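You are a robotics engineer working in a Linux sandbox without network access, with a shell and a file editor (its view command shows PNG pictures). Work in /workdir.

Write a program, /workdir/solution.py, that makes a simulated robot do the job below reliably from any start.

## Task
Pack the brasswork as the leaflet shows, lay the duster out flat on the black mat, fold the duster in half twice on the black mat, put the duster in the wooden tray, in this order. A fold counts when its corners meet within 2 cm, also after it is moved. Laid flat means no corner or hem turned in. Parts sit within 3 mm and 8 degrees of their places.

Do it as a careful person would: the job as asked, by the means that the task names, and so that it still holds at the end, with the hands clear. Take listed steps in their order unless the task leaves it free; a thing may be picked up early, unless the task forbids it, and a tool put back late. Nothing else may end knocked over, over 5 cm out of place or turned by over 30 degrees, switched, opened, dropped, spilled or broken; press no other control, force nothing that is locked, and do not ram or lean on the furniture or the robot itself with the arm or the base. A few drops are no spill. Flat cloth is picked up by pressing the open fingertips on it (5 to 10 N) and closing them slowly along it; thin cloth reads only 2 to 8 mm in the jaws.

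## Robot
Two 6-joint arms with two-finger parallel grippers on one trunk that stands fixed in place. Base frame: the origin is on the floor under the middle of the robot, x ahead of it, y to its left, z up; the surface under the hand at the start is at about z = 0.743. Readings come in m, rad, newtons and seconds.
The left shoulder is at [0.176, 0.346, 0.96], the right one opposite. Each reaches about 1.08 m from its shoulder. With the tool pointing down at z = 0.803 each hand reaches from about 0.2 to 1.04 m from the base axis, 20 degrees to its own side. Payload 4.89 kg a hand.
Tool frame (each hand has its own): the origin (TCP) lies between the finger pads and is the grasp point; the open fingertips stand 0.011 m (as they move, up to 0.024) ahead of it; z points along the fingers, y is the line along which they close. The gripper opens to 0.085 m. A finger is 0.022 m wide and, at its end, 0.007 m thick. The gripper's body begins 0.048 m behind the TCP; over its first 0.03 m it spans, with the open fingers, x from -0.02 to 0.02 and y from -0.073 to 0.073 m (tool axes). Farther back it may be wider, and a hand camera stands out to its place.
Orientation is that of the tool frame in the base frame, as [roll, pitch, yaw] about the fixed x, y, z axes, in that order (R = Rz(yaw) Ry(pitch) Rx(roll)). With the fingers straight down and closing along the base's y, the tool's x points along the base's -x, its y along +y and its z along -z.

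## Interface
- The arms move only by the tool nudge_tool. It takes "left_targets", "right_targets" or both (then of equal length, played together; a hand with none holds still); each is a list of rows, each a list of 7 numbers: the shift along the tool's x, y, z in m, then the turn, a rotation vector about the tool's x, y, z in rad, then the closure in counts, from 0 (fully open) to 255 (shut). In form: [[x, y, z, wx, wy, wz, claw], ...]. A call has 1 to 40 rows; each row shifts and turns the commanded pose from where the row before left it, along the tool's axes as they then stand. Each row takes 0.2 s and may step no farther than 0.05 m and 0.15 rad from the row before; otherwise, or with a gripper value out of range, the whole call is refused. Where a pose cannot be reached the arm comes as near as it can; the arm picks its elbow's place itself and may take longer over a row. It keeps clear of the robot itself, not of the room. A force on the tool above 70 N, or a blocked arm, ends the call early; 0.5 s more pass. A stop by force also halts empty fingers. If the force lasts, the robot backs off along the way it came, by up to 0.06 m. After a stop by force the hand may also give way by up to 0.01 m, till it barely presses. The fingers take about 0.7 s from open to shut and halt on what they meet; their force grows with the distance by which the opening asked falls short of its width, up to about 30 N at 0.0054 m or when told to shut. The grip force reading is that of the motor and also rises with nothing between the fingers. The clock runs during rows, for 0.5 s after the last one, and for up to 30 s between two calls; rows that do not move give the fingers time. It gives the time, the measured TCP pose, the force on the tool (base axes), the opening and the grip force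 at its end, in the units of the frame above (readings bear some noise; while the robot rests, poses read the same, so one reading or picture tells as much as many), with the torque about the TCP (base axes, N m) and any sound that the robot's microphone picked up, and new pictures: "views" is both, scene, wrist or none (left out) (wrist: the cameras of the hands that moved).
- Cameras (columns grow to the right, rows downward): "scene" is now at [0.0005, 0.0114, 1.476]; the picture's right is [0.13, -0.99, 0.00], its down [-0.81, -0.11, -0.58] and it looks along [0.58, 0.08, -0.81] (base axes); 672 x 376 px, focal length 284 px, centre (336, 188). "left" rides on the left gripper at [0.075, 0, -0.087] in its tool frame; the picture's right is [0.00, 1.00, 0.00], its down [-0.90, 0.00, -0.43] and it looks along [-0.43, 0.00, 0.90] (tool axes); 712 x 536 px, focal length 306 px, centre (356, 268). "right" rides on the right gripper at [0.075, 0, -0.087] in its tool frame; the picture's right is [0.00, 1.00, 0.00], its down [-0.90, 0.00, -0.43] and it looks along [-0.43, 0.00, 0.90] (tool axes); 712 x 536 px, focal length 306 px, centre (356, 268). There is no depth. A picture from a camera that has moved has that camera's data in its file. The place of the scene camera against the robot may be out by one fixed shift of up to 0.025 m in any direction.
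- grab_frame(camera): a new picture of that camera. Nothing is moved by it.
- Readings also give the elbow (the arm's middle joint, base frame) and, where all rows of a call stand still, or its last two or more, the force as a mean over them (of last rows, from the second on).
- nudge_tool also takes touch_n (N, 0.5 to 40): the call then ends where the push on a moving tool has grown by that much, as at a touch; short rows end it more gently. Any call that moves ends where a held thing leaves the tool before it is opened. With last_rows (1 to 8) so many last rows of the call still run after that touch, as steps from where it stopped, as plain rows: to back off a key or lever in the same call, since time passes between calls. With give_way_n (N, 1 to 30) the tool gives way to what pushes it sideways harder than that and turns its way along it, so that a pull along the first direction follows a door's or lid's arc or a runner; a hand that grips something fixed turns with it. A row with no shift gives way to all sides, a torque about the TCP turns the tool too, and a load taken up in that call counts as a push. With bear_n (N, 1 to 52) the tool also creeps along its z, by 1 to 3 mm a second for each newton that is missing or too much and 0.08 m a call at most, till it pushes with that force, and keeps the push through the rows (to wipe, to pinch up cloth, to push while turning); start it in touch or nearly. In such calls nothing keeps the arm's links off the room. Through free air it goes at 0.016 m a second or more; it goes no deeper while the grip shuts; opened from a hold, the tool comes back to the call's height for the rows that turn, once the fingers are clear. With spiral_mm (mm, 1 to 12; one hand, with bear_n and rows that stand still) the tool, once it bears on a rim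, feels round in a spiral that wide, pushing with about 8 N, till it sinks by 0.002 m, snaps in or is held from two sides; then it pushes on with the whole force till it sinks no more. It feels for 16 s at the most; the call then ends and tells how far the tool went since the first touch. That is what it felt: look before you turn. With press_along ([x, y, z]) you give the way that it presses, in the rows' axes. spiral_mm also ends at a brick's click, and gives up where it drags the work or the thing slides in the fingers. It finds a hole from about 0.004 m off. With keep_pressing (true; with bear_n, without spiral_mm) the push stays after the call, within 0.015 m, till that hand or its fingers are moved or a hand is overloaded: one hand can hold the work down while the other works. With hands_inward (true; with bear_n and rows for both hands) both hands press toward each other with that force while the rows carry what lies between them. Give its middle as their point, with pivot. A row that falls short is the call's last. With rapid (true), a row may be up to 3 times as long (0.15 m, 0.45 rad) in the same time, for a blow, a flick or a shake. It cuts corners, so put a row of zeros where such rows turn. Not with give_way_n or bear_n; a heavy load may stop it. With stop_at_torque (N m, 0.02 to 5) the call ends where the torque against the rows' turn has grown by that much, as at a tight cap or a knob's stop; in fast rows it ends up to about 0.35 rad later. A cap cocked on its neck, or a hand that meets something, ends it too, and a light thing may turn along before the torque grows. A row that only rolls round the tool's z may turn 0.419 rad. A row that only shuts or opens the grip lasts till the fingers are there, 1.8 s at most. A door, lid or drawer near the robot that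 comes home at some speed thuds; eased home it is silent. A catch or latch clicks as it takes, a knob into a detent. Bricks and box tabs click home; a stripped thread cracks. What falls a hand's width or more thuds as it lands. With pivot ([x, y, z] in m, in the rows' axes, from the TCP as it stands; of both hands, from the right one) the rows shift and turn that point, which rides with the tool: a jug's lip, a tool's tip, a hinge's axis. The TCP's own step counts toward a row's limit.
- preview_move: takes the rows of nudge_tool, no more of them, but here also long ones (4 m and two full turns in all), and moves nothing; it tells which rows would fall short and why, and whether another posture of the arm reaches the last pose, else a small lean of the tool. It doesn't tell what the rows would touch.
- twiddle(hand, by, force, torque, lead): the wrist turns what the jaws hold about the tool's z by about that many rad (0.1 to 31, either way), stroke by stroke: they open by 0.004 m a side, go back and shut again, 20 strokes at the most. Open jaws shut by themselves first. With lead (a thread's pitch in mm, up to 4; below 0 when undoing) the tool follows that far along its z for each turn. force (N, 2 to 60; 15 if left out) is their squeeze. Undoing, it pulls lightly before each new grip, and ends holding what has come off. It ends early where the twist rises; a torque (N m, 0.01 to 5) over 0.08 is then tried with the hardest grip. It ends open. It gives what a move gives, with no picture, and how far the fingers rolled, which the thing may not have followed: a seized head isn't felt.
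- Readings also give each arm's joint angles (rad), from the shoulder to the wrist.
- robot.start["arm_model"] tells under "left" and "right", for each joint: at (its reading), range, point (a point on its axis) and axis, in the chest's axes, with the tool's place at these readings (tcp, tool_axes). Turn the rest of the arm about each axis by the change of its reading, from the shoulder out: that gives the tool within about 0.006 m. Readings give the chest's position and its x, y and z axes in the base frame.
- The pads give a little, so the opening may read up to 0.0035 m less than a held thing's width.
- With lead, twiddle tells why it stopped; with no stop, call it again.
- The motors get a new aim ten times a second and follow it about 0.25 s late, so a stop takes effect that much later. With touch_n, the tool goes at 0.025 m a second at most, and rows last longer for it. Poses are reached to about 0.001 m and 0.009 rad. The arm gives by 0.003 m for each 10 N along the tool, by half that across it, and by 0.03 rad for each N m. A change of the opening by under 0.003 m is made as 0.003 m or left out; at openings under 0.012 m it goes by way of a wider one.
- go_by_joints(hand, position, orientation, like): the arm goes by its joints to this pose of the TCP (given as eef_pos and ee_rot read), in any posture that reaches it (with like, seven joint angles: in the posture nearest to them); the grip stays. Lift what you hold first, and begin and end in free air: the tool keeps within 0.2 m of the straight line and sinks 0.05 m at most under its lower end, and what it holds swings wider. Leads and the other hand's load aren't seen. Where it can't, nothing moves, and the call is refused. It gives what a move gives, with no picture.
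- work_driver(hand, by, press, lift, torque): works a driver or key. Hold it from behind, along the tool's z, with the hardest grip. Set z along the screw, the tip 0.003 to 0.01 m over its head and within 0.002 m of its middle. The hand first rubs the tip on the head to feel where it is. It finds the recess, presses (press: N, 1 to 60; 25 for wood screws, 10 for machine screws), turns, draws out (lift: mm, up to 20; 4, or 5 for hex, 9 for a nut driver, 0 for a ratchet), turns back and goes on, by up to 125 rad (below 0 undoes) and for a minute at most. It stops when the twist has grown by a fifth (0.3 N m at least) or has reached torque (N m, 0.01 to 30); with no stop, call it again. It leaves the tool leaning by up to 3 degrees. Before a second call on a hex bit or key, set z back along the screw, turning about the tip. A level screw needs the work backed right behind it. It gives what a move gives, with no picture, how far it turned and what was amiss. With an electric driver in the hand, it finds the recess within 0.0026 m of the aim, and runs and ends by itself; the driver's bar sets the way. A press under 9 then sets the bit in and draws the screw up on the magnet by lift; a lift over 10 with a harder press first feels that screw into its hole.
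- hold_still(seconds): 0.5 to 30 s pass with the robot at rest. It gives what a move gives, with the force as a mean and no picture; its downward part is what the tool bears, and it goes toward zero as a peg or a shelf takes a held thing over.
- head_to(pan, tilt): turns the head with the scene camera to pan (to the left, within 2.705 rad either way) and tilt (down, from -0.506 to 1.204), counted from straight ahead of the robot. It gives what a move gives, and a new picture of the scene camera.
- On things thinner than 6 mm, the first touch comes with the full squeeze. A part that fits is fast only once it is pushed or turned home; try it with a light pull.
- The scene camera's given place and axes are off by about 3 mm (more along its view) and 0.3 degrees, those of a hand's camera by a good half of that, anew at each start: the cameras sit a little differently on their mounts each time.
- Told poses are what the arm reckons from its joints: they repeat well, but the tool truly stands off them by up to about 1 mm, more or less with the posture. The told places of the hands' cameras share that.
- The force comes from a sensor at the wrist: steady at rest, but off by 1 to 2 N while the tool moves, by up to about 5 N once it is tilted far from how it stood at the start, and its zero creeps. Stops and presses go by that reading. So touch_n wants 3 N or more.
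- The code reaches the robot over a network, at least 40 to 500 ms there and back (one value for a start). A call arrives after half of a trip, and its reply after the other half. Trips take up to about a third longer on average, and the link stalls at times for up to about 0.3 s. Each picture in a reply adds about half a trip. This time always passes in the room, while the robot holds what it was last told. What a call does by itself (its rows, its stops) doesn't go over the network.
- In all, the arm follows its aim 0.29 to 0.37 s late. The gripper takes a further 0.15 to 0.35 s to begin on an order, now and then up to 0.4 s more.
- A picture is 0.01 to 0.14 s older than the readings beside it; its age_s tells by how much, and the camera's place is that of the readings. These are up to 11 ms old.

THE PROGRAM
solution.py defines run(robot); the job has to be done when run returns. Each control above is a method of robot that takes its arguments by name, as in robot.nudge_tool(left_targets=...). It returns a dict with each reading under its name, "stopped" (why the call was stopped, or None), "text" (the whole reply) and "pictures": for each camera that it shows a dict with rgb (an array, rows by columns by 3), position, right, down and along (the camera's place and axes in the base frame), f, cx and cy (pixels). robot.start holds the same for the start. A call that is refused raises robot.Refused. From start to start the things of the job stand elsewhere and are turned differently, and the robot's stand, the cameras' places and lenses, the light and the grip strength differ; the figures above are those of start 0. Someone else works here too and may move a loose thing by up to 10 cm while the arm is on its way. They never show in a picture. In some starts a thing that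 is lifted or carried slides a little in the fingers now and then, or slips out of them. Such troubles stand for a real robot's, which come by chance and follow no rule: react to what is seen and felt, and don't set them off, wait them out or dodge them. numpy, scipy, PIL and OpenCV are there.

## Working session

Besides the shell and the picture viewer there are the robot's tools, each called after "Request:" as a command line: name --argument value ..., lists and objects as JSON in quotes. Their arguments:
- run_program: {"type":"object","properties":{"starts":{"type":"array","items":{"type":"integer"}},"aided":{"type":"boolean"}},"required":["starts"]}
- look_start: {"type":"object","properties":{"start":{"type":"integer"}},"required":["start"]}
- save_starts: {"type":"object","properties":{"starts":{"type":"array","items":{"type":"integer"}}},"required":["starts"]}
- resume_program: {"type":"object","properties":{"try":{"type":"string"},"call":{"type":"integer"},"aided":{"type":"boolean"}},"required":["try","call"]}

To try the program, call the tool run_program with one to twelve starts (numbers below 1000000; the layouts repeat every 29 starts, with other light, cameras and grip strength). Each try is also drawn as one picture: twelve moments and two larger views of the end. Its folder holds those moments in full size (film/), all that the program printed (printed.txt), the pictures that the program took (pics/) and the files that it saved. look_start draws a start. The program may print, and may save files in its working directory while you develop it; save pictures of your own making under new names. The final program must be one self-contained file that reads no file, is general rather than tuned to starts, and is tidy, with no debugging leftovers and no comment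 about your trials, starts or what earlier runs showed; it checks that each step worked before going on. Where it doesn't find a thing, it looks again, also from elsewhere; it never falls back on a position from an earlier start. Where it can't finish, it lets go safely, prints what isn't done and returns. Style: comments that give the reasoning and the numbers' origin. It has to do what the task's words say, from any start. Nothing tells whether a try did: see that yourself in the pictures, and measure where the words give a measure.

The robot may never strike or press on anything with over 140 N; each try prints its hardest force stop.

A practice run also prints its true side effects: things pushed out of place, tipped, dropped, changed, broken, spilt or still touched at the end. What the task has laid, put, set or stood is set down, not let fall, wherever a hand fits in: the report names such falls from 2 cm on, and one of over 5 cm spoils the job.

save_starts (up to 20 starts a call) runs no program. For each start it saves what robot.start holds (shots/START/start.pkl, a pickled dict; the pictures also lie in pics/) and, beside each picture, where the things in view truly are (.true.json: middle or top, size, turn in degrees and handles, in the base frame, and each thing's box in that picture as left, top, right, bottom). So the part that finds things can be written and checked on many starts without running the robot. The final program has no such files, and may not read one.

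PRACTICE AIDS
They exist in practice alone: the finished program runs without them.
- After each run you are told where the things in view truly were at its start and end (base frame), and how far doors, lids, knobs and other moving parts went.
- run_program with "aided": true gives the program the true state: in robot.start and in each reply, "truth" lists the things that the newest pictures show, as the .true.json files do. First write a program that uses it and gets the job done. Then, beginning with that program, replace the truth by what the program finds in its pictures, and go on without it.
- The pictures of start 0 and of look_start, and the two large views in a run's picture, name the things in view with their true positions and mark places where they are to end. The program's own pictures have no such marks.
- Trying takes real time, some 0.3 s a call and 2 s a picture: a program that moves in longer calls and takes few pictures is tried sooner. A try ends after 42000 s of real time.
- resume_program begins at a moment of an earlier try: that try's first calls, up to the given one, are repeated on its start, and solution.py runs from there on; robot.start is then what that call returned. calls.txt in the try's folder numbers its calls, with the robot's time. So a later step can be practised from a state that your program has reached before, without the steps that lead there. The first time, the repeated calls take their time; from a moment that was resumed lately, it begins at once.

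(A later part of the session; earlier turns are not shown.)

```bash
cd /workdir; cat src/a_core.py
```

```text
"""Packs the brasswork, lays the duster flat on the mat, folds it twice and puts it in the tray.

Lengths are in metres in the base frame, unless a table says millimetres. Where things stand is
found in the wrist cameras' pictures; only their shapes, colours and heights are built in.
"""
from dataclasses import dataclass
from itertools import product

import cv2
import numpy as np
from scipy.optimize import minimize
from scipy.spatial.transform import Rotation

LEFT, RIGHT = "left", "right"
UP = np.array([0.0, 0.0, 1.0])
BENCH_Z = 0.740  # the bench's top
MAT_Z = 0.743    # the mat is 3 mm thick


class Trouble(Exception):
    """A step could not be done."""


def unit(vector):
    return np.asarray(vector, float) / max(np.linalg.norm(vector), 1e-12)


def at(xy, z):
    return np.array([xy[0], xy[1], z], float)


def bearing(vector):
    return float(np.arctan2(vector[1], vector[0]))


def toward(angle):
    return np.array([np.cos(angle), np.sin(angle)])


def wrap(angle, period=2 * np.pi):
    return (angle + period / 2) % period - period / 2


def ramp(value, low, high):
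    return np.clip((value - low) / (high - low), 0, 1)


def spin(yaw):
    return Rotation.from_rotvec(UP * yaw)


# ------------------------------------------------------------------------------------ the arms

FINGERS_DOWN = Rotation.from_matrix(np.diag([-1.0, 1.0, -1.0]))
FULL_GAP = 0.085
# From robot.start["arm_model"]: each arm swings about an upright axis, the hand hangs 0.134 m
# inward of the arm's plane, and the last joint turns 3.05 rad either way (less a margin here).
ARM_AXIS = {LEFT: np.array([0.06, 0.42]), RIGHT: np.array([0.06, -0.42])}
HAND_OFFSET = {LEFT: 0.134, RIGHT: -0.134}
SHOULDER_Z = 0.96
WRIST_RANGE = 3.0


def down(yaw=0.0, pitch=0.0):
    """Fingers down and closing along y, tipped forward by pitch, then turned by yaw."""
    return spin(yaw) * Rotation.from_euler("y", -pitch) * FINGERS_DOWN


def heading(hand, position):
    """The yaw at which the last joint is in the middle of its range."""
    reach = np.asarray(position)[:2] - ARM_AXIS[hand]
    return bearing(reach) + np.arcsin(HAND_OFFSET[hand] / max(np.linalg.norm(reach), 0.15))


def reachable_yaw(hand, position, yaw):
    middle = heading(hand, position)
    return middle + np.clip(wrap(yaw - middle), -WRIST_RANGE, WRIST_RANGE)


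def spare_reach(hand, position, rotation):
    """How far the arm is from its limits. Upper arm and forearm are 0.816 m together; from their
    end a 0.1 m link leads to the tool's axis, 0.242 m behind the TCP. With that wrist nearer than
    0.285 m to the arm's axis, a low hand folds the arm against the robot's body."""
    pointing = rotation.apply(UP)
    wrist = position - 0.242 * pointing
    forward = at(toward(heading(hand, wrist)), 0)
    end = wrist - 0.1 * unit(np.cross(pointing, np.cross(UP, forward))) - at(ARM_AXIS[hand], SHOULDER_Z)
    return min(0.816 - np.hypot(end @ forward, end[2]), np.linalg.norm(wrist[:2] - ARM_AXIS[hand]) - 0.285)


def tip_length(gap):
    """How far the fingertips stand ahead of the TCP: they swing on arcs, 11 mm open to 24 shut."""
    return float(np.interp(gap, [0.0, 0.03, 0.05, 0.07, FULL_GAP], [0.0245, 0.024, 0.022, 0.017, 0.011]))


def closure(gap):
    return float(np.clip(255 * (1 - gap / FULL_GAP), 0, 255))


def between(hand, start, end, step, turn_step):
    """Poses from start to end, one for each row, turning the way that the last joint allows."""
    yaws, leans = [], []
    for position, rotation in (start, end):
        turn = rotation * FINGERS_DOWN.inv()
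        middle = heading(hand, position)
        yaws.append(middle + wrap(2 * np.arctan2(*turn.as_quat()[2:]) - middle))
        leans.append(spin(-yaws[-1]) * turn)
    tip = (leans[0].inv() * leans[1]).as_rotvec()
    angle = abs(yaws[1] - yaws[0]) + np.linalg.norm(tip)
    rows = max(np.linalg.norm(end[0] - start[0]) / step, angle / turn_step)

    def pose(share):
        return (start[0] + share * (end[0] - start[0]),
                spin(yaws[0] + share * (yaws[1] - yaws[0])) * leans[0]
                * Rotation.from_rotvec(share * tip) * FINGERS_DOWN)
    return pose, max(1, int(np.ceil(rows)))


class Arms:
    """Moves the hands to poses of the base frame and keeps the newest readings."""

    def __init__(self, robot):
        self.robot = robot
        self.state = dict(robot.start)
        self.claw = {hand: closure(self.gap(hand)) for hand in (LEFT, RIGHT)}
        self.camera_error = {hand: np.zeros(3) for hand in (LEFT, RIGHT)}

    def position(self, hand):
        return np.array(self.state[hand + "_eef_pos"])

    def rotation(self, hand):
        return Rotation.from_euler("xyz", self.state[hand + "_ee_rot"])

    def gap(self, hand):
        return self.state[hand + "_finger_gap"]

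    def send(self, rows, **options):
        """Plays {hand: rows}; returns why that was stopped, or None."""
        count = len(next(iter(rows.values())))
        for first in range(0, count, 40):
            targets = {hand + "_targets": [[float(v) for v in row] for row in own[first:first + 40]]
                       for hand, own in rows.items()}
            self.state.update(self.robot.nudge_tool(**targets, **options))
            if self.state["stopped"]:
                break
        return self.state["stopped"]

    def rows(self, routes, step, turn_step=0.14):
        """Rows for {hand: [(position, rotation or None), ...]}; the hands pass their poses together.
        A row may shift 0.05 m and turn 0.15 rad."""
        last = {hand: (self.position(hand), self.rotation(hand)) for hand in routes}
        rows = {hand: [] for hand in routes}
        for poses in zip(*routes.values()):
            legs = {hand: between(hand, last[hand], (np.asarray(p, float), last[hand][1] if r is None else r),
                                  step, turn_step)
                    for hand, (p, r) in zip(routes, poses)}
            count = max(own for _, own in legs.values())
            for hand, (pose, _) in legs.items():
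                for index in range(1, count + 1):
                    (p0, r0), last[hand] = last[hand], pose(index / count)
                    shift, turn = r0.inv().apply(last[hand][0] - p0), r0.inv() * last[hand][1]
                    rows[hand].append([*shift, *turn.as_rotvec(), self.claw[hand]])
        return rows

    def move(self, routes, step=0.045, rest=0, **options):
        """Follows the routes, then rests for so many rows; returns what went amiss, or None."""
        rows = self.rows(routes, step)
        for hand in rows:
            rows[hand] += [[0] * 6 + [self.claw[hand]]] * rest
        stopped = self.send(rows, **options)
        # A row out of reach ends the call without a stop; under bear_n the height is the robot's affair.
        axes = 2 if "bear_n" in options else 3
        short = any(np.linalg.norm((self.position(hand) - route[-1][0])[:axes]) > 0.008
                    for hand, route in routes.items())
        return stopped or ("out of reach" if short else None)

    def can(self, routes):
        """Whether the arms could follow these routes to their ends."""
        targets = {hand + "_targets": [[float(v) for v in row] for row in own]
                   for hand, own in self.rows(routes, 0.2, 0.45).items()}
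        return "fall short" not in self.robot.preview_move(**targets)["text"]

    def go(self, hand, position, rotation=None, **options):
        return self.move({hand: [(position, rotation)]}, **options)

    def shift(self, offsets, **options):
        return self.move({hand: [(self.position(hand) + offset, None)] for hand, offset in offsets.items()}, **options)

    def travel(self, hand, position, rotation, height, **options):
        """Up to the given height, across, and down to the pose."""
        here = self.position(hand)
        route = [(at(here, height), None)] if here[2] < height - 0.003 else []
        route.append((at(position, max(height, position[2])), rotation))
        if position[2] < height:
            route.append((position, rotation))
        return self.move({hand: route}, **options)

    def withdraw(self, goals, height):
        """Up to the given height and on to {hand: pose}. Where a hand is hemmed in by the other arm
        or by the body, it first steps to its own side or forward."""
        for forward, aside in ((0, 0), (0, 0.05), (0.06, 0), (0.06, 0.1), (-0.05, 0.05)):
            routes = {}
            for hand, goal in goals.items():
                first = self.position(hand) + [forward, aside * np.sign(ARM_AXIS[hand][1]), 0.02 * bool(forward or aside)]
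                routes[hand] = [(first, None), (at(first, max(first[2], height)), None), goal]
            if self.can(routes):
                return self.move(routes, rest=2)
        return "out of reach"

    def grip(self, hands, gap, rows=1, **options):
        """Sets the opening; over several rows it changes evenly."""
        plan = {hand: [[0] * 6 + [claw] for claw in np.linspace(self.claw[hand], closure(gap), rows + 1)[1:]]
                for hand in hands}
        self.claw.update({hand: closure(gap) for hand in hands})
        return self.send(plan, **options)

    def look(self, hand):
        picture = self.robot.grab_frame(camera=hand)["pictures"][hand]
        return View(picture, self.rotation(hand).apply(self.camera_error[hand]))
```

```bash
cd /workdir; cat src/f_duster.py
```

```text
# ----------------------------------------------------------------------- handling the duster

PRESS_N = 7        # within the 5 to 10 N at which the fingertips hold cloth
OVER_Z = 0.84      # with the TCP this high the fingertips pass over the tray and a rumpled duster
LAYER = 0.0012     # what a layer of cloth measures under a fingertip
STILL = [0] * 6
INNER, OUTER = 1, -1
P = dict(lean=-0.5, release=0.05, arc=0.085, layer=LAYER, short=0.0, apart=0.25, carry=0.085, high=0.008, push=0.085, tab=0.065)


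def fingertip(rotation, gap, side):
    """From the TCP to the lowest corner of one pad's end; side is -1 or 1 along the tool's y."""
    low = np.clip(-rotation.apply([1, 0, 0])[2] / 0.1, -1, 1)
    return rotation.apply([0.011 * low, side * gap / 2, tip_length(gap)])


@dataclass
class Hold:
    """A hand's hold on an edge: one finger pins the cloth, and the other sweeps the edge up to it."""
    hand: str
    pin: np.ndarray     # where the inner finger stands
    inward: np.ndarray  # from the edge into the cloth
    pitch: float        # keeps two hands' wrists apart

    def pose(self, tip, gap, lean, finger=INNER):
        """The tool's pose with this finger's tip at tip and the wrist leaning inward by lean."""
        middle = heading(self.hand, self.pin)
        yaw = middle + wrap(bearing(self.inward) + np.pi / 2 - middle, np.pi)
        rotation = Rotation.from_rotvec(np.cross(UP, at(self.inward, 0)) * lean) * down(yaw, self.pitch)
        side = finger * np.sign(rotation.apply([0, 1, 0])[:2] @ self.inward)
        return tip - fingertip(rotation, gap, side), rotation


class Duster:
    """Both hands lay the duster on the mat and fold it; the right one takes it to the tray."""

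    def __init__(self, arms):
        self.arms = arms
        self.mat = None
        self.tray = None

    # Looking

    def parked(self, hand):
        side = 0.40 if hand == LEFT else -0.44
        return at([max(self.mat.foot[0] - 0.05, 0.5), self.mat.foot[1] + side], 1.0), down()

    def look_at(self, hand, xy, half):
        """A picture that takes in half on either side of xy along x, with the other hand out of the way."""
        arms = self.arms
        # Tipped forward by 0.15 rad, the camera sees from 7 degrees behind to 42 ahead of straight down.
        rotation = down(0, 0.15)
        position = at(xy, CLOTH_Z) + half * np.array([-0.78, 0, 2.0]) - rotation.apply([0.075, 0, -0.087])
        while spare_reach(hand, position, rotation) < 0.015:
            position[1] += 0.01 * np.sign(ARM_AXIS[hand][1] - position[1])
            position[0] -= 0.003
        goals = {own: (position, rotation) if own == hand else self.parked(own)
                 for own in ((LEFT, RIGHT) if self.mat else (hand,))}
        arms.claw[hand] = 0
        arms.withdraw(goals, CLEAR_Z)
        return arms.look(hand)

    def locate(self, hand, kind, half, places):
        """Finds the mat or the tray from one of these places, and measures it from where all of it shows."""
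        yaws = np.radians(np.arange(-40, 41, 5))
        for xy in places:
            for _ in range(2):
                view = self.look_at(hand, xy, half[0] + 0.04)
                thing = find_flat(view, kind, yaws)
                if thing is None:
                    break
                if thing.match > 0.6 and view.shows(thing.foot + thing.rotation.apply(np.c_[SQUARE * (half + 0.01), np.zeros(4)])):
                    return thing
                xy = thing.foot
        raise Trouble(f"the {kind.name} is not to be seen")

    def see(self, xy, half):
        """The duster's whole outline, looked for round xy first."""
        places = [self.mat.foot[:2] + offset for offset in ([0, 0], [0.2, -0.4], [0, -0.4], [0.2, 0])]
        for _ in range(7):
            hand = LEFT if xy[1] > self.mat.foot[1] - 0.12 else RIGHT
            outline = Outline(self.look_at(hand, xy, half))
            found = outline.area > 0.1 * SIDE ** 2
            if found and outline.whole:
                return outline
            if not found and not places:
                break
            xy, half = outline.centre if found else places.pop(0), min(half + 0.04, 0.28)
        raise Trouble("the duster is not to be seen")

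    # Sliding it with shut fingertips

    def has_room(self, hand, position, rotation):
        """In reach, and with the gripper's knuckles clear of the leaflet behind the mat's left part."""
        knuckles = position - 0.08 * rotation.apply(UP) - self.mat.foot
        return spare_reach(hand, position, rotation) > 0.012 and (knuckles[0] < 0.19 or knuckles[1] < 0.035)

    def leanings(self, tracks, z):
        """Ways to hold shut fingers along {hand: points}, the best first: (tilt, {hand: poses}).
        Upright or leading fingertips chatter, so the wrist leans ahead as far as the reach allows."""
        ways = []
        for tilt in (0.3, 0.45, 0.6):
            choices = []
            for hand, track in tracks.items():
                choices.append([])
                for yaw in heading(hand, track[0]) + np.linspace(-2.5, 2.5, 13):
                    rotation = down(yaw, tilt)
                    poses = [(at(xy, z) - fingertip(rotation, 0.0, 0), rotation) for xy in track]
                    if all(self.has_room(hand, *pose) for pose in poses):
                        wrists = np.array([position - 0.242 * rotation.apply(UP) for position, _ in poses])
                        leading = max(toward(yaw) @ unit(track[-1] - track[0]), -0.6)
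                        choices[-1].append((leading + 0.1 * abs(yaw - heading(hand, track[0])), wrists, poses))
            for own in product(*choices):
                apart = np.linalg.norm(own[0][1] - own[-1][1], axis=1).min() if len(own) > 1 else 1.0
                cost = sum(choice[0] for choice in own) + 2 * tilt + 20 * max(0.27 - apart, 0)
                ways.append((cost, tilt, {hand: choice[2] for hand, choice in zip(tracks, own)}))
        return [way[1:] for way in sorted(ways, key=lambda way: way[0])]

    def slide(self, tracks, layers=1, force=PRESS_N, step=0.02):
        """Presses each hand's fingertips on the cloth and draws them along {hand: points}.
        Returns False if the arms can't get there."""
        arms = self.arms
        aside = {hand: self.parked(hand) for hand in (LEFT, RIGHT) if hand not in tracks}
        if aside:
            arms.withdraw(aside, CLEAR_Z)
        for tilt, poses in self.leanings(tracks, MAT_Z + layers * LAYER)[:24:3]:
            over = {hand: [(at(own[0][0], OVER_Z), own[0][1]), (own[0][0] + 0.008 * UP, None)] for hand, own in poses.items()}
            if arms.can({hand: over[hand] + own + [(at(own[-1][0], OVER_Z), None)] for hand, own in poses.items()}):
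                break
        else:
            return False
        arms.claw.update({hand: 255 for hand in tracks})
        # The last millimetres slowly: the arm's mass makes a hard knock of a quick touch.
        if not arms.move(over) and not arms.move({hand: own[:1] for hand, own in poses.items()}, step=0.002):
            bear = dict(bear_n=force, press_along=[float(v) for v in down(0, tilt).inv().apply(-UP)])
            arms.send({hand: [STILL + [255]] * 3 for hand in tracks}, **bear)
            arms.move({hand: [(at(position, arms.position(hand)[2]), None) for position, _ in own[1:]]
                       for hand, own in poses.items()}, step=step, **bear)
        arms.move({hand: [(at(arms.position(hand), OVER_Z), None)] for hand in tracks})
        return True

    def next_stop(self, outline, goal):
        """Cloth slides off the tray's rim but crumples against it. So the duster goes straight to
        the left till it is past the tray, then forward between the tray and the leaflet."""
        tray_side = self.tray.foot[1] + turned(SQUARE * TRAY_HALF, self.tray.yaw)[:, 1].max()
        lane = max(tray_side + 0.005 + SIDE / 2, self.mat.foot[1] - 0.11)
        if outline.centre[1] < lane - 0.02:
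            return np.array([outline.corners[[NEAR_LEFT, NEAR_RIGHT], 0].max() + SIDE / 2, lane])
        return np.array([goal[0], lane]) if outline.centre[0] > goal[0] + 0.05 else goal

    def tow(self, outline, goal):
        """Draws the duster toward goal by its leading edge, for as far as the fingers can go at once.
        Returns where its middle should then be."""
        shares = np.linspace(0, 1, 41)
        length = np.linalg.norm(goal - outline.centre) + abs(outline.yaw) * SIDE / 2

        def way(point):  # it is turned square over the first two thirds of the way
            offset = np.exp(-1j * outline.yaw * np.minimum(1.5 * shares, 1)) * complex(*(point - outline.centre))
            return outline.centre + np.outer(shares, goal - outline.centre) + np.c_[offset.real, offset.imag]
        first = np.argmax((DIAGONALS + np.roll(DIAGONALS, 1, 0)) @ (goal - outline.centre))
        ends = outline.corners[[first, first - 1]]
        outward = unit(ends.mean(0) - outline.centre)
        start, end = ends[np.argsort(ends @ [1, -1])]  # the left hand takes the nearer or the left end
        choices = {LEFT: [], RIGHT: []}
        for along, inset, hand in product(np.arange(0.025, SIDE - 0.02, 0.015), (0.014, 0.028), choices):
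            track = way(outline.edge(start + along / SIDE * (end - start), outward) - inset * outward)
            # A pressing finger jams against the mat's 3 mm edge, so one that starts beside it stays there.
            beside = beyond(self.mat, MAT_HALF, track)
            free = (((beside[0] < -0.008) | (beside > 0.018)) & (beyond(self.tray, TRAY_HALF, track) > 0.035)
                    & (np.linalg.norm(track - ARM_AXIS[hand], axis=1) < 1.02))
            choices[hand].append((shares[np.argmin(np.r_[free, False]) - 1] * free[0], along, abs(inset - 0.025), track))
        # Two fingers near the corners keep the edge taut. One alone serves for a short way only.
        plans = [(min(left[0], right[0]), {LEFT: left, RIGHT: right}, left[1] + SIDE - right[1] + left[2] + right[2])
                 for left, right in product(*choices.values()) if right[1] - left[1] > 0.235]
        plans += [(min(own[0], 0.12 / length), {hand: own}, 1 + abs(own[1] - SIDE / 2) + own[2])
                  for hand in choices for own in choices[hand]]
        plans = [plan for plan in plans if plan[0] * length > min(0.06, 0.7 * length)]
        plans.sort(key=lambda plan: 0.7 * plan[2] - plan[0] * (length + 0.1))
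        for wanted in ({LEFT, RIGHT}, {RIGHT}, {LEFT}):
            for share, hands, _ in [plan for plan in plans if set(plan[1]) == wanted][:17:4]:
                stops = np.linspace(0, 40 * share, 4).round().astype(int)
                if self.slide({hand: own[3][stops] for hand, own in hands.items()}):
                    return way(outline.centre)[stops[-1]]
        raise Trouble("the duster lies where the hands can't draw it")

    def smooth(self, outline):
        """Draws out the corner that falls most short of the square that the other three make."""
        corners = outline.corners
        places = []
        for k in range(4):
            rest = np.arange(4) != k
            ideal = DIAGONALS * SIDE / 2
            a, b = ideal[rest] - ideal[rest].mean(0), corners[rest] - corners[rest].mean(0)
            angle = np.arctan2((a[:, 0] * b[:, 1] - a[:, 1] * b[:, 0]).sum(), (a * b).sum())
            places.append((np.linalg.norm(turned(a, angle) - b), k, corners[rest].mean(0) + turned(ideal[k] - ideal[rest].mean(0), angle)))
        _, k, place = min(places, key=lambda p: p[0])
        outward = unit(place - corners[k - 2])
        start = corners[k] - 0.025 * outward
        end = place - 0.015 * outward
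        hand = min((LEFT, RIGHT), key=lambda own: np.linalg.norm(end - ARM_AXIS[own]))
        self.slide({hand: [start, end]}, step=0.01)

    @staticmethod
    def flat(outline):
        """A hem or corner turned in, or a pleat, shortens a side and takes from the area."""
        sides = np.linalg.norm(outline.corners - np.roll(outline.corners, 1, 0), axis=1)
        return sides.min() > SIDE - 0.009 and outline.area > 0.975 * SIDE ** 2

    def lay_flat(self, xy):
        # To the right of the mat's middle, the duster and the hands keep away from the leaflet.
        goal = self.mat.foot[:2] + [0, -0.045]
        for _ in range(12):
            outline = self.see(xy, 0.25)
            xy = outline.centre
            miss = np.abs(goal - xy)
            near = miss[0] < 0.05 and miss[1] < 0.08
            if near and not self.flat(outline):
                self.smooth(outline)
            elif near and beyond(self.mat, MAT_HALF, outline.points).max() < 0.002 and miss[1] < 0.02:
                return outline
            else:
                xy = self.tow(outline, self.next_stop(outline, goal))
        raise Trouble("the duster would not lie flat on the mat")

    # Taking it by an edge

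    def take(self, holds, layers):
        """Gathers the edge into the jaws; returns whether each hand has cloth."""
        arms = self.arms
        gaps = np.linspace(P['tab'] + 0.012, 0, 19)
        # The outer finger stands lower by the cloth's thickness, so that it catches every layer.
        drop = layers * P['layer']
        poses = {hold.hand: [hold.pose(at(hold.pin, MAT_Z + drop), gap, -min(drop / (gap + 0.007), 0.3)) for gap in gaps]
                 for hold in holds}
        arms.claw.update({hand: closure(gaps[0]) for hand in poses})
        if arms.move({hand: [(at(own[0][0], OVER_Z), own[0][1]), (own[0][0] + 0.02 * UP, None), (own[0][0] + 0.003 * UP, None)]
                      for hand, own in poses.items()}):
            return False
        arms.send({hand: [STILL + [arms.claw[hand]]] * 8 for hand in poses}, bear_n=PRESS_N)
        # In three calls: the tips swing forward as they shut, and the push is set anew with each call.
        for first in range(1, len(gaps), 6):
            rows = {hand: [] for hand in poses}
            for hand, own in poses.items():
                steps = [(arms.position(hand), arms.rotation(hand))] + own[first:first + 6]
                for (p0, r0), (p1, r1), gap in zip(steps, steps[1:], gaps[first:]):
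                    turn = (r0.inv() * r1).as_rotvec()
                    rows[hand].append([*r0.inv().apply((p1 - p0) * [1, 1, 0]), *(unit(turn) * min(np.linalg.norm(turn), 0.14)), closure(gap)])
            arms.send(rows, bear_n=PRESS_N)
        arms.grip(list(poses), 0.0, rows=2)
        return self.holding(holds)

    def holding(self, holds):
        return all(self.arms.gap(hold.hand) > 0.0008 for hold in holds)

    def release(self, holds, tips, lean):
        """Opens away from the outer finger, which then unrolls the gathered edge as it passes over."""
        arms = self.arms
        gap = P['release']
        arms.claw.update({hold.hand: closure(gap) for hold in holds})
        poses = {hold.hand: hold.pose(tip + max(gap * np.sin(lean), 0) * UP, gap, lean, OUTER) for hold, tip in zip(holds, tips)}
        arms.move({hand: [pose] for hand, pose in poses.items()}, step=0.006, rest=2)
        self.peek(holds, 'open')
        arms.shift({hold.hand: at(hold.inward, 0) * P['push'] / 2 for hold in holds}, step=0.01)
        self.peek(holds, 'half')
        arms.shift({hold.hand: at(hold.inward, 0) * P['push'] / 2 for hold in holds}, step=0.01)
        arms.shift({hold.hand: 0.06 * UP for hold in holds}, step=0.03)

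    def peek(self, holds, tag):
        pass

    def fold(self, outline, pairs, layers):
        """Carries two corners over to two others: {hand: (from, to)}."""
        arms = self.arms
        holds, ends = [], []
        (a, a2), (b, b2) = (outline.corners[list(pair)] for pair in pairs.values())
        inward = unit(a2 + b2 - a - b)
        for hand, corner, other, target, other_target in zip(pairs, (a, b), (b, a), (a2, b2), (b2, a2)):
            close = np.linalg.norm(a - b) < 0.3
            along = 0.018 if close else 0.028
            pin = outline.edge(corner + along * unit(other - corner), -inward) + P['tab'] * inward
            holds.append(Hold(hand, pin, inward, P['apart'] * np.sign(other[0] - corner[0]) if close else 0.0))
            # 2 mm of slack between the hands, which would otherwise pull the cloth out of each other.
            ends.append(target + (along + 0.002) * unit(other_target - target) - inward * ((pin - corner) @ inward + P['short']))
        if not self.take(holds, layers):
            return False
        low = MAT_Z + 0.004 * layers + P['high']

        def route(hold, end, lean):
            return [hold.pose(at(hold.pin + share * (end - hold.pin), MAT_Z + share * (low - MAT_Z) + 0.005 * (share < 1) + P['arc'] * np.sin(np.pi * share)), 0.0,
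                              -0.3 + share * (lean + 0.3)) for share in np.linspace(0, 1, 9)[1:]]
        for lean in P['lean'] * np.array([1, 0.6, 0.3, 0]):
            routes = {hold.hand: route(hold, end, lean) for hold, end in zip(holds, ends)}
            if arms.can(routes):
                break
        arms.move(routes, step=0.018)
        held = self.holding(holds)
        self.peek(holds, 'carried')
        self.release(holds, [at(end, low) for end in ends], lean)
        return held

    def stow(self, outline):
        """Draws the folded duster by its thick edge over the rim and lays it in the middle of the tray."""
        arms = self.arms
        middle = outline.corners[[NEAR_RIGHT, FAR_RIGHT]].mean(0)
        inward = unit(outline.centre - middle)
        hold = Hold(RIGHT, outline.edge(middle, -inward) + P['tab'] * inward, inward, 0.0)
        arms.withdraw({LEFT: self.parked(LEFT)}, CLEAR_Z)
        if not self.take([hold], 4):
            return False
        back = toward(np.pi / 2 + wrap(self.tray.yaw, np.pi / 2))
        end = self.tray.foot[:2] - back * (SIDE / 4 - P['tab'])
        there = Hold(RIGHT, end, back, 0.0)
        height = P['carry']
        tip = at(end, CLOTH_Z + 0.015)
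        arms.move({RIGHT: [hold.pose(at(hold.pin - height * inward, CLOTH_Z + height), 0.0, -0.3),
                           there.pose(at(end + height * back, CLOTH_Z + height), 0.0, -0.1), there.pose(tip, 0.0, 0.0)]}, step=0.018)
        held = self.holding([hold])
        self.release([there], [tip], 0.0)
        return held
```

```bash
cd /workdir; cat src/b_see.py src/c_shapes.py
```

```text
# --------------------------------------------------------------------------------- the pictures

FINGER_ROW = 312  # below this row of a wrist picture the open fingers hide much


class Chart:
    """A level square grid about a point; rows run along x and columns along y."""

    def __init__(self, centre, half, cell):
        self.cell = cell
        self.size = 2 * int(half / cell) + 1
        self.origin = np.asarray(centre, float)[:2] - self.size // 2 * cell

    def place(self, row_column):
        return self.origin + np.asarray(row_column) * self.cell

    def index(self, xy):
        return (np.asarray(xy)[..., :2] - self.origin) / self.cell

    def points(self, z):
        xy = self.place(np.moveaxis(np.indices((self.size, self.size)), 0, -1))
        return np.dstack([xy, np.full(xy.shape[:2], z)])


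class View:
    """A picture with its camera, and its colours as logarithms, which shade changes little."""

    BENCH_TINT = (-0.30, -0.20)  # log(R/G) and log(B/G) of the green bench under white light

    def __init__(self, picture, correction=0.0):
        self.rgb = picture["rgb"]
        self.eye = np.array(picture["position"]) + correction
        self.axes = np.array([picture["right"], picture["down"], picture["along"]], float)
        self.focal = picture["f"]
        self.centre = np.array([picture["cx"], picture["cy"]], float)
        red, green, blue = np.moveaxis(np.log(self.rgb.astype(np.float32) + 8), -1, 0)
        self.red, self.blue, self.light = red - green, blue - green, green - np.log(140, dtype=np.float32)
        # The bench serves as the grey card against the camera's colour cast and exposure.
        bench = (self.red < -0.2) & (self.blue < -0.03) & (self.blue > -0.5) & (self.rgb[..., 1] > 50)
        if bench.sum() > 2000:
            self.red += self.BENCH_TINT[0] - np.median(self.red[bench])
            self.blue += self.BENCH_TINT[1] - np.median(self.blue[bench])
            self.light -= np.median(self.light[bench])
        self.warm = self.red - self.blue  # bench -0.1, grey 0, wood 0.3, copper 0.65, brass 0.5 to 1.5
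        self.green = ramp(-self.red, 0.12, 0.22) * ramp(-self.blue, -0.05, 0.08) * (1 - ramp(self.warm, 0.1, 0.3))
        self.yellow = ramp(-self.blue, 0.3, 0.5) * ramp(self.red, -0.15, -0.05)

    def project(self, points):
        """Pixel coordinates (column, row), with the first pixel's middle at 0.5."""
        local = (np.asarray(points) - self.eye) @ self.axes.T
        return self.centre + self.focal * local[..., :2] / np.maximum(local[..., 2:], 1e-3)

    def point(self, pixels, z):
        """Where the rays through these pixels meet the height z."""
        flat = (np.asarray(pixels, float) - self.centre) / self.focal
        rays = np.concatenate([flat, np.ones_like(flat[..., :1])], -1) @ self.axes
        return self.eye + rays * ((z - self.eye[2]) / np.minimum(rays[..., 2:], -1e-3))

    def shows(self, points):
        """Whether all these points are in the picture and clear of the wide open fingers."""
        column, row = self.project(points).T
        aside = np.abs(column - self.centre[0])
        return bool(np.all((row > 2) & (aside < self.centre[0] - 3) & (row < np.where(aside < 98, 460, FINGER_ROW))))

    def sample(self, image, points, outside=0.0):
        """The image's values at a two-dimensional array of points."""
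        pixels = (self.project(points) - 0.5).astype(np.float32)
        return cv2.remap(image.astype(np.float32), pixels[..., 0], pixels[..., 1], cv2.INTER_LINEAR,
                         borderMode=cv2.BORDER_CONSTANT, borderValue=outside)


def search(cost, start, steps, rounds=2):
    """Nelder-Mead from start, begun anew with smaller steps so that it doesn't stall on pixel edges."""
    best, steps = np.zeros(len(start)), np.asarray(steps, float)
    for size in 0.3 ** np.arange(rounds):
        simplex = best + size * np.vstack([np.zeros(len(start)), np.eye(len(start))])
        best = minimize(lambda v: cost(start + v * steps), best, method="Nelder-Mead",
                        options={"initial_simplex": simplex, "xatol": 0.15 * size, "fatol": np.inf}).x
    return start + best * steps


# --------------------------------------------------------------- finding the brasswork by its shape
# A thing is a list of convex pieces, each of one stuff. It is found by painting it into the
# picture and moving it till the painted stuffs agree best with the colours there.

ANY, BRASS, COPPER, GREY, WOOD, HOLE, BENCH, DARK, BROWN = range(9)
RING = toward(np.linspace(0, 2 * np.pi, 24, endpoint=False)).T
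SQUARE = np.array([[1, 1], [-1, 1], [-1, -1], [1, -1]])


def piece(stuff, section, *levels):
    """A cross-section scaled through (height, size) levels, in millimetres; it rests on its first level."""
    points = np.vstack([np.c_[section * size, np.full(len(section), height)] for height, size in levels])
    return stuff, points / 1000, UP, levels[0][0] / 1000


def lens(stuff, radius, back, front):
    """A disc on the lamp's +x face, 32 mm up."""
    points = np.vstack([np.c_[np.full(len(RING), x), RING * radius + [0, 32]] for x in (back, front)])
    return stuff, points / 1000, np.array([1.0, 0.0, 0.0]), back / 1000


@dataclass(eq=False)
class Kind:
    name: str
    pieces: list
    height: float
    radius: float  # of the circle round its widest place
    width: float   # where the jaws take it
    tips: float    # the fingertips' height over its foot, so that they stay over the block's top


# Profiles measured in close-ups from the wrist camera; the origin is the middle of the foot.
# They begin 1 or 2 mm up, because the lowest rim mirrors the bench and doesn't show as metal.
LAMP = Kind("engine lamp", [
    piece(BRASS, SQUARE, (2, 15.8), (44, 15.8)), lens(BRASS, 11.5, 16, 19), lens(GREY, 7.5, 19, 19),
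    piece(BRASS, RING, (44, 10), (57, 9)), piece(COPPER, RING, (57, 12.2), (59, 12), (63, 8.5), (66, 2))],
    height=0.066, radius=0.023, width=0.032, tips=0.025)
VALVE = Kind("safety valve", [
    piece(COPPER, RING, (1, 18.6), (7.5, 18.6)), piece(COPPER, RING, (7.5, 10), (39, 9.3)),
    piece(BRASS, RING, (39, 9.3), (56, 15.5), (58, 15.5)), piece(GREY, RING, (58, 11.2))],
    height=0.058, radius=0.019, width=0.031, tips=0.036)
CUP = Kind("grease cup", [
    piece(BRASS, RING, (2, 13), (28, 13)), piece(COPPER, RING, (28, 14.3), (34.5, 14.3))],
    height=0.036, radius=0.015, width=0.029, tips=0.021)
WHISTLE = Kind("whistle", [
    piece(BRASS, RING, (2, 10), (17, 10), (21, 9)), piece(BRASS, RING, (21, 5), (30, 5)),
    piece(BRASS, RING, (30, 9), (66.5, 9)), piece(BRASS, RING, (66.5, 3), (73.5, 3), (75, 1.5))],
    height=0.075, radius=0.010, width=0.018, tips=0.040)

# The leaflet's steps in their order: the kind, the socket's place in the block and its half width
# (mm; x runs from the row of small round sockets to the lamps' row). The lenses face the round row.
PACKING = [(LAMP, (28, 60), 17), (LAMP, (28, -60), 17), (VALVE, (28, 0), 20),
           (CUP, (-30, 60), 14), (CUP, (-30, -60), 14), (WHISTLE, (-30, 0), 11)]
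BLOCK_HALF = np.array([0.060, 0.095])
BLOCK_TOP = 0.764
SOCKET_DEPTH = 0.016
BLOCK = Kind("carrying block", [
    piece(ANY, SQUARE * BLOCK_HALF, (0, 1000), (24, 1000)), piece(WOOD, SQUARE * BLOCK_HALF, (24, 995))]
    + [piece(HOLE, (SQUARE if kind is LAMP else RING) * half + place, (24, 1)) for kind, place, half in PACKING],
    height=0.024, radius=0.113, width=0.12, tips=0.0)
MAT_HALF = np.array([0.210, 0.280])
MAT = Kind("black mat", [piece(DARK, SQUARE * MAT_HALF, (3, 1000))], height=0.003, radius=0.35, width=0.42, tips=0.0)
TRAY_HALF = np.array([0.125, 0.125])
TRAY = Kind("wooden tray", [piece(BROWN, SQUARE * TRAY_HALF, (0, 1000), (28, 1000))],
            height=0.028, radius=0.177, width=0.25, tips=0.0)


@dataclass(eq=False)
class Thing:
    kind: Kind
    foot: np.ndarray
    rotation: Rotation
    match: float = 0.0  # how well the picture agreed with it, from -1 to 1

    @property
    def yaw(self):
        return bearing(self.rotation.apply([1, 0, 0]))

    @property
    def middle(self):
        return self.foot + self.rotation.apply(UP * self.kind.height / 2)

    def moved(self, shift, turn=(0, 0, 0)):
        """Shifted, and turned about its foot."""
        return Thing(self.kind, self.foot + shift, Rotation.from_rotvec(turn) * self.rotation)

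    def outlines(self, view):
        """(stuff, pixels) of its pieces, the hidden ones first."""
        matrix = self.rotation.as_matrix()
        eye = (view.eye - self.foot) @ matrix
        order = []
        for stuff, points, normal, level in self.kind.pieces:
            order.insert(len(order) if eye @ normal > level else 0,
                         (stuff, view.project(points @ matrix.T + self.foot)))
        return order


def paint(view, things, image, corner=0.0, zoom=1, only=None):
    """Paints the things' stuffs (or only this one value) into a window of the picture."""
    for thing in things:
        for stuff, pixels in thing.outlines(view):
            sixteenths = np.round(np.clip((pixels - corner) * zoom - 0.5, -5000, 5000) * 16).astype(np.int32)
            cv2.fillConvexPoly(image, cv2.convexHull(sixteenths), stuff if only is None else only, cv2.LINE_8, 4)
    return image


def silhouette(view, things, grow=0):
    mask = paint(view, things, np.zeros(view.light.shape, np.uint8), only=1)
    return cv2.dilate(mask, np.ones((2 * grow + 1,) * 2, np.uint8)) > 0


def evidence(view, block=None):
    """For each stuff, how well each pixel agrees with it, from -1 to 1."""
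    glare = ramp(view.light, 0.25, 0.45)
    metal = np.maximum(ramp(view.warm, 0.1, 0.5), glare * ramp(view.warm, 0.0, 0.2))
    coppery = ramp(view.red / np.maximum(view.warm, 0.1), 0.24, 0.40)  # brass to 0.27, copper from 0.37
    # A top that mirrors the light burns out and loses its hue; unlike the floor, it is a small island.
    burnt = ramp(view.rgb[..., 0], 205, 230) * ramp(view.rgb[..., 1], 180, 205) * (1 - ramp(view.warm, 0.45, 0.7))
    _, islands, stats, _ = cv2.connectedComponentsWithStats(((view.light > 0.2) & (view.green < 0.5)).astype(np.uint8))
    burnt *= (stats[:, cv2.CC_STAT_AREA] < (0.05 * view.focal / (view.eye[2] - BLOCK_TOP)) ** 2)[islands]
    metal = np.maximum(metal, burnt)
    brass, copper = np.maximum(1 - 0.6 * coppery, 0.9 * burnt), np.maximum(0.4 + 0.6 * coppery, 0.9 * burnt)
    if block is not None:  # in front of the brown block a thing has to be yellow or bright to count
        plain = np.maximum(ramp(-view.blue, 0.35, 0.55) * (1 - coppery), ramp(view.warm, 0.4, 0.6) * ramp(view.light, -0.3, 0))
        metal = np.where(silhouette(view, [block], 1), plain, metal)
    grey = 1 - ramp(np.hypot(view.red, view.blue), 0.1, 0.3)
    hole = ramp(-(view.light + view.red), 0.4, 0.8) * (1 - view.green)  # little red: blue felt or dark wall
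    wood = np.maximum(ramp(view.warm, 0.02, 0.15), glare) * (1 - hole) * (1 - view.green)
    dark, brown = grey * (1 - ramp(view.light, 0.05, 0.3)), ramp(view.red, 0.0, 0.1) * (1 - glare)
    shares = [np.full_like(metal, 0.5), metal * brass, metal * copper, grey, wood, hole]
    # The duster may lie over the bench, the mat and the tray: where it does, nothing is known of them.
    shares += [share + view.yellow * (0.5 - share) for share in (view.green, dark, brown)]
    return 2 * np.array(shares, np.float32) - 1


class Matcher:
    """Scores things against one window of a picture, enlarged for sub-pixel edges."""

    def __init__(self, view, layers, thing, margin, zoom):
        pixels = np.vstack([pixels for _, pixels in thing.outlines(view)])
        margin = margin * view.focal / np.linalg.norm(thing.middle - view.eye)
        size = np.array(layers.shape[:0:-1])
        self.corner = np.clip(pixels.min(0) - margin, 0, size - 2).astype(int)
        end = np.clip(pixels.max(0) + margin, self.corner + 2, size).astype(int)
        window = layers[:, self.corner[1]:end[1], self.corner[0]:end[0]]
        self.layers = np.array([cv2.resize(layer, None, fx=zoom, fy=zoom) for layer in window])
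        self.view, self.zoom = view, zoom

    def score(self, *things):
        """The summed agreement, and the area that it was summed over, in pixels."""
        stuffs = paint(self.view, things, np.zeros(self.layers.shape[1:], np.uint8), self.corner, self.zoom).ravel()
        painted = np.flatnonzero(stuffs)
        total = self.layers.reshape(len(self.layers), -1)[stuffs[painted], painted].sum()
        return total / self.zoom ** 2, len(painted) / self.zoom ** 2

    def fit(self, thing, shifts, turns=(), rounds=2, carried=lambda thing: []):
        """Moves the thing along these steps and about these turns to its best place: (score, thing)."""
        ways = np.array([[*shift, 0, 0, 0] for shift in shifts] + [[0, 0, 0, *turn] for turn in turns])

        def placed(amounts):
            return thing.moved(*np.split(amounts @ ways, 2))

        def cost(amounts):
            other = placed(amounts)
            return -self.score(other, *carried(other))[0]
        best = placed(search(cost, np.zeros(len(ways)), np.ones(len(ways)), rounds))
        total, area = self.score(best, *carried(best))
        best.match = total / max(area, 1)
        return total, best


LEVEL = np.eye(3)[:2]


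def seat(block, index):
    """The part of this step of the leaflet, as it sits in the block."""
    kind, place, _ = PACKING[index]
    foot = block.foot + block.rotation.apply(at(np.array(place) / 1000, BLOCK.height - SOCKET_DEPTH))
    return Thing(kind, foot, block.rotation * spin(np.pi))


def find_flat(view, kind, yaws):
    """The block, the mat or the tray anywhere in the picture, by its top in a border of bench; or None."""
    layers = evidence(view)
    layers[DARK, FINGER_ROW:] = 0  # the fingers are as dark as the mat
    chart = Chart(view.point([view.centre[0], FINGER_ROW / 2], BENCH_Z), 0.7, 0.003 + kind.radius / 100)
    pattern = Chart((0, 0), kind.radius + 0.03, chart.cell)
    points = chart.points(BENCH_Z + kind.height)
    plans = {stuff: view.sample(layers[stuff], points) for stuff in {BENCH, *(p[0] for p in kind.pieces)} - {ANY}}
    best = (-np.inf, None)
    for yaw in yaws:
        stuffs = np.zeros((pattern.size,) * 2, np.uint8)
        for stuff, corners, _, _ in kind.pieces:
            cells = np.round(pattern.index(spin(yaw).apply(corners))[:, ::-1]).astype(np.int32)
            cv2.fillConvexPoly(stuffs, cv2.convexHull(cells), stuff)
        away = cv2.distanceTransform((stuffs == 0).astype(np.uint8), cv2.DIST_L2, 3) * chart.cell
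        stuffs[(away > 0.005) & (away < 0.022)] = BENCH
        score = sum(cv2.matchTemplate(plan, (stuffs == stuff).astype(np.float32), cv2.TM_CCORR) for stuff, plan in plans.items())
        peak = np.unravel_index(score.argmax(), score.shape)
        if score[peak] > best[0]:
            best = (score[peak], Thing(kind, at(chart.place(np.array(peak) + pattern.size // 2), BENCH_Z), spin(yaw)))
    matcher = Matcher(view, layers, best[1], 0.02, 1)
    turns = (0, np.pi) if kind is BLOCK else (0,)
    _, thing = max((matcher.fit(best[1].moved(0, UP * turn), 0.004 * LEVEL, [0.04 * UP]) for turn in turns),
                   key=lambda fit: fit[0])
    return thing if thing.match > 0.45 else None


def find_block(view):
    return find_flat(view, BLOCK, np.radians(np.arange(-180, 180, 10)))


def fit_part(view, layers, guess, step, zoom, any_yaw=False):
    """The standing part near the guess: (score, part). A lamp's lens is tried on all four faces."""
    matcher = Matcher(view, layers, guess, 0.006 + 3 * step, zoom)
    if guess.kind is not LAMP:
        return matcher.fit(guess, step * LEVEL)
    turns = np.radians([0, 30, 60]) if any_yaw else [0]
    _, box = max((matcher.fit(guess.moved(0, UP * turn), step * LEVEL, [0.15 * UP], rounds=1) for turn in turns),
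                 key=lambda fit: fit[0])
    return max((matcher.fit(box.moved(0, UP * quarter * np.pi / 2), 0.001 * LEVEL, [0.04 * UP]) for quarter in range(4)),
               key=lambda fit: fit[0])


def find_parts(view, block, packed):
    """The loose parts in the picture: each patch of metal on the bench is explained by the best shape."""
    layers = evidence(view, block)
    known = silhouette(view, packed, 2)
    layers[:, known] = np.minimum(layers[:, known], 0)
    # A seed is metal with bench round it: that leaves out the leaflet's drawings, the tray and the duster.
    size = view.focal * 0.012 / (view.eye[2] - BENCH_Z)
    benchy = cv2.blur(view.green, (int(7 * size),) * 2) > 0.2
    seeds = (np.maximum(layers[BRASS], layers[COPPER]) > 0.3) & benchy
    seeds[FINGER_ROW:] = False
    parts = []
    for _ in range(14):
        density = cv2.GaussianBlur(seeds.astype(np.float32), (0, 0), size / 2)
        row, column = np.unravel_index(density.argmax(), density.shape)
        if density[row, column] < 0.45:
            break
        fits = [fit_part(view, layers, Thing(kind, at(view.point([column, row], BENCH_Z + share * kind.height), BENCH_Z),
                                             spin(0)), 0.004, 2, any_yaw=True)
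                for kind in (LAMP, VALVE, CUP, WHISTLE) for share in (0.25, 0.8)]
        _, part = max(fits, key=lambda fit: fit[0])
        seeds = cv2.circle(seeds.astype(np.uint8), (int(column), int(row)), int(size), 0, -1) > 0
        border = silhouette(view, [part], 6) & ~silhouette(view, [part], 2)
        whole = not (border[[0, -1]].any() or border[:, [0, -1]].any())
        if part.match > 0.5 and whole and view.green[border].mean() > 0.3:
            parts.append(part)
            known = silhouette(view, [part], 1)
            layers[:, known] = np.minimum(layers[:, known], 0)
            seeds &= ~silhouette(view, [part], 3)
    return parts
```

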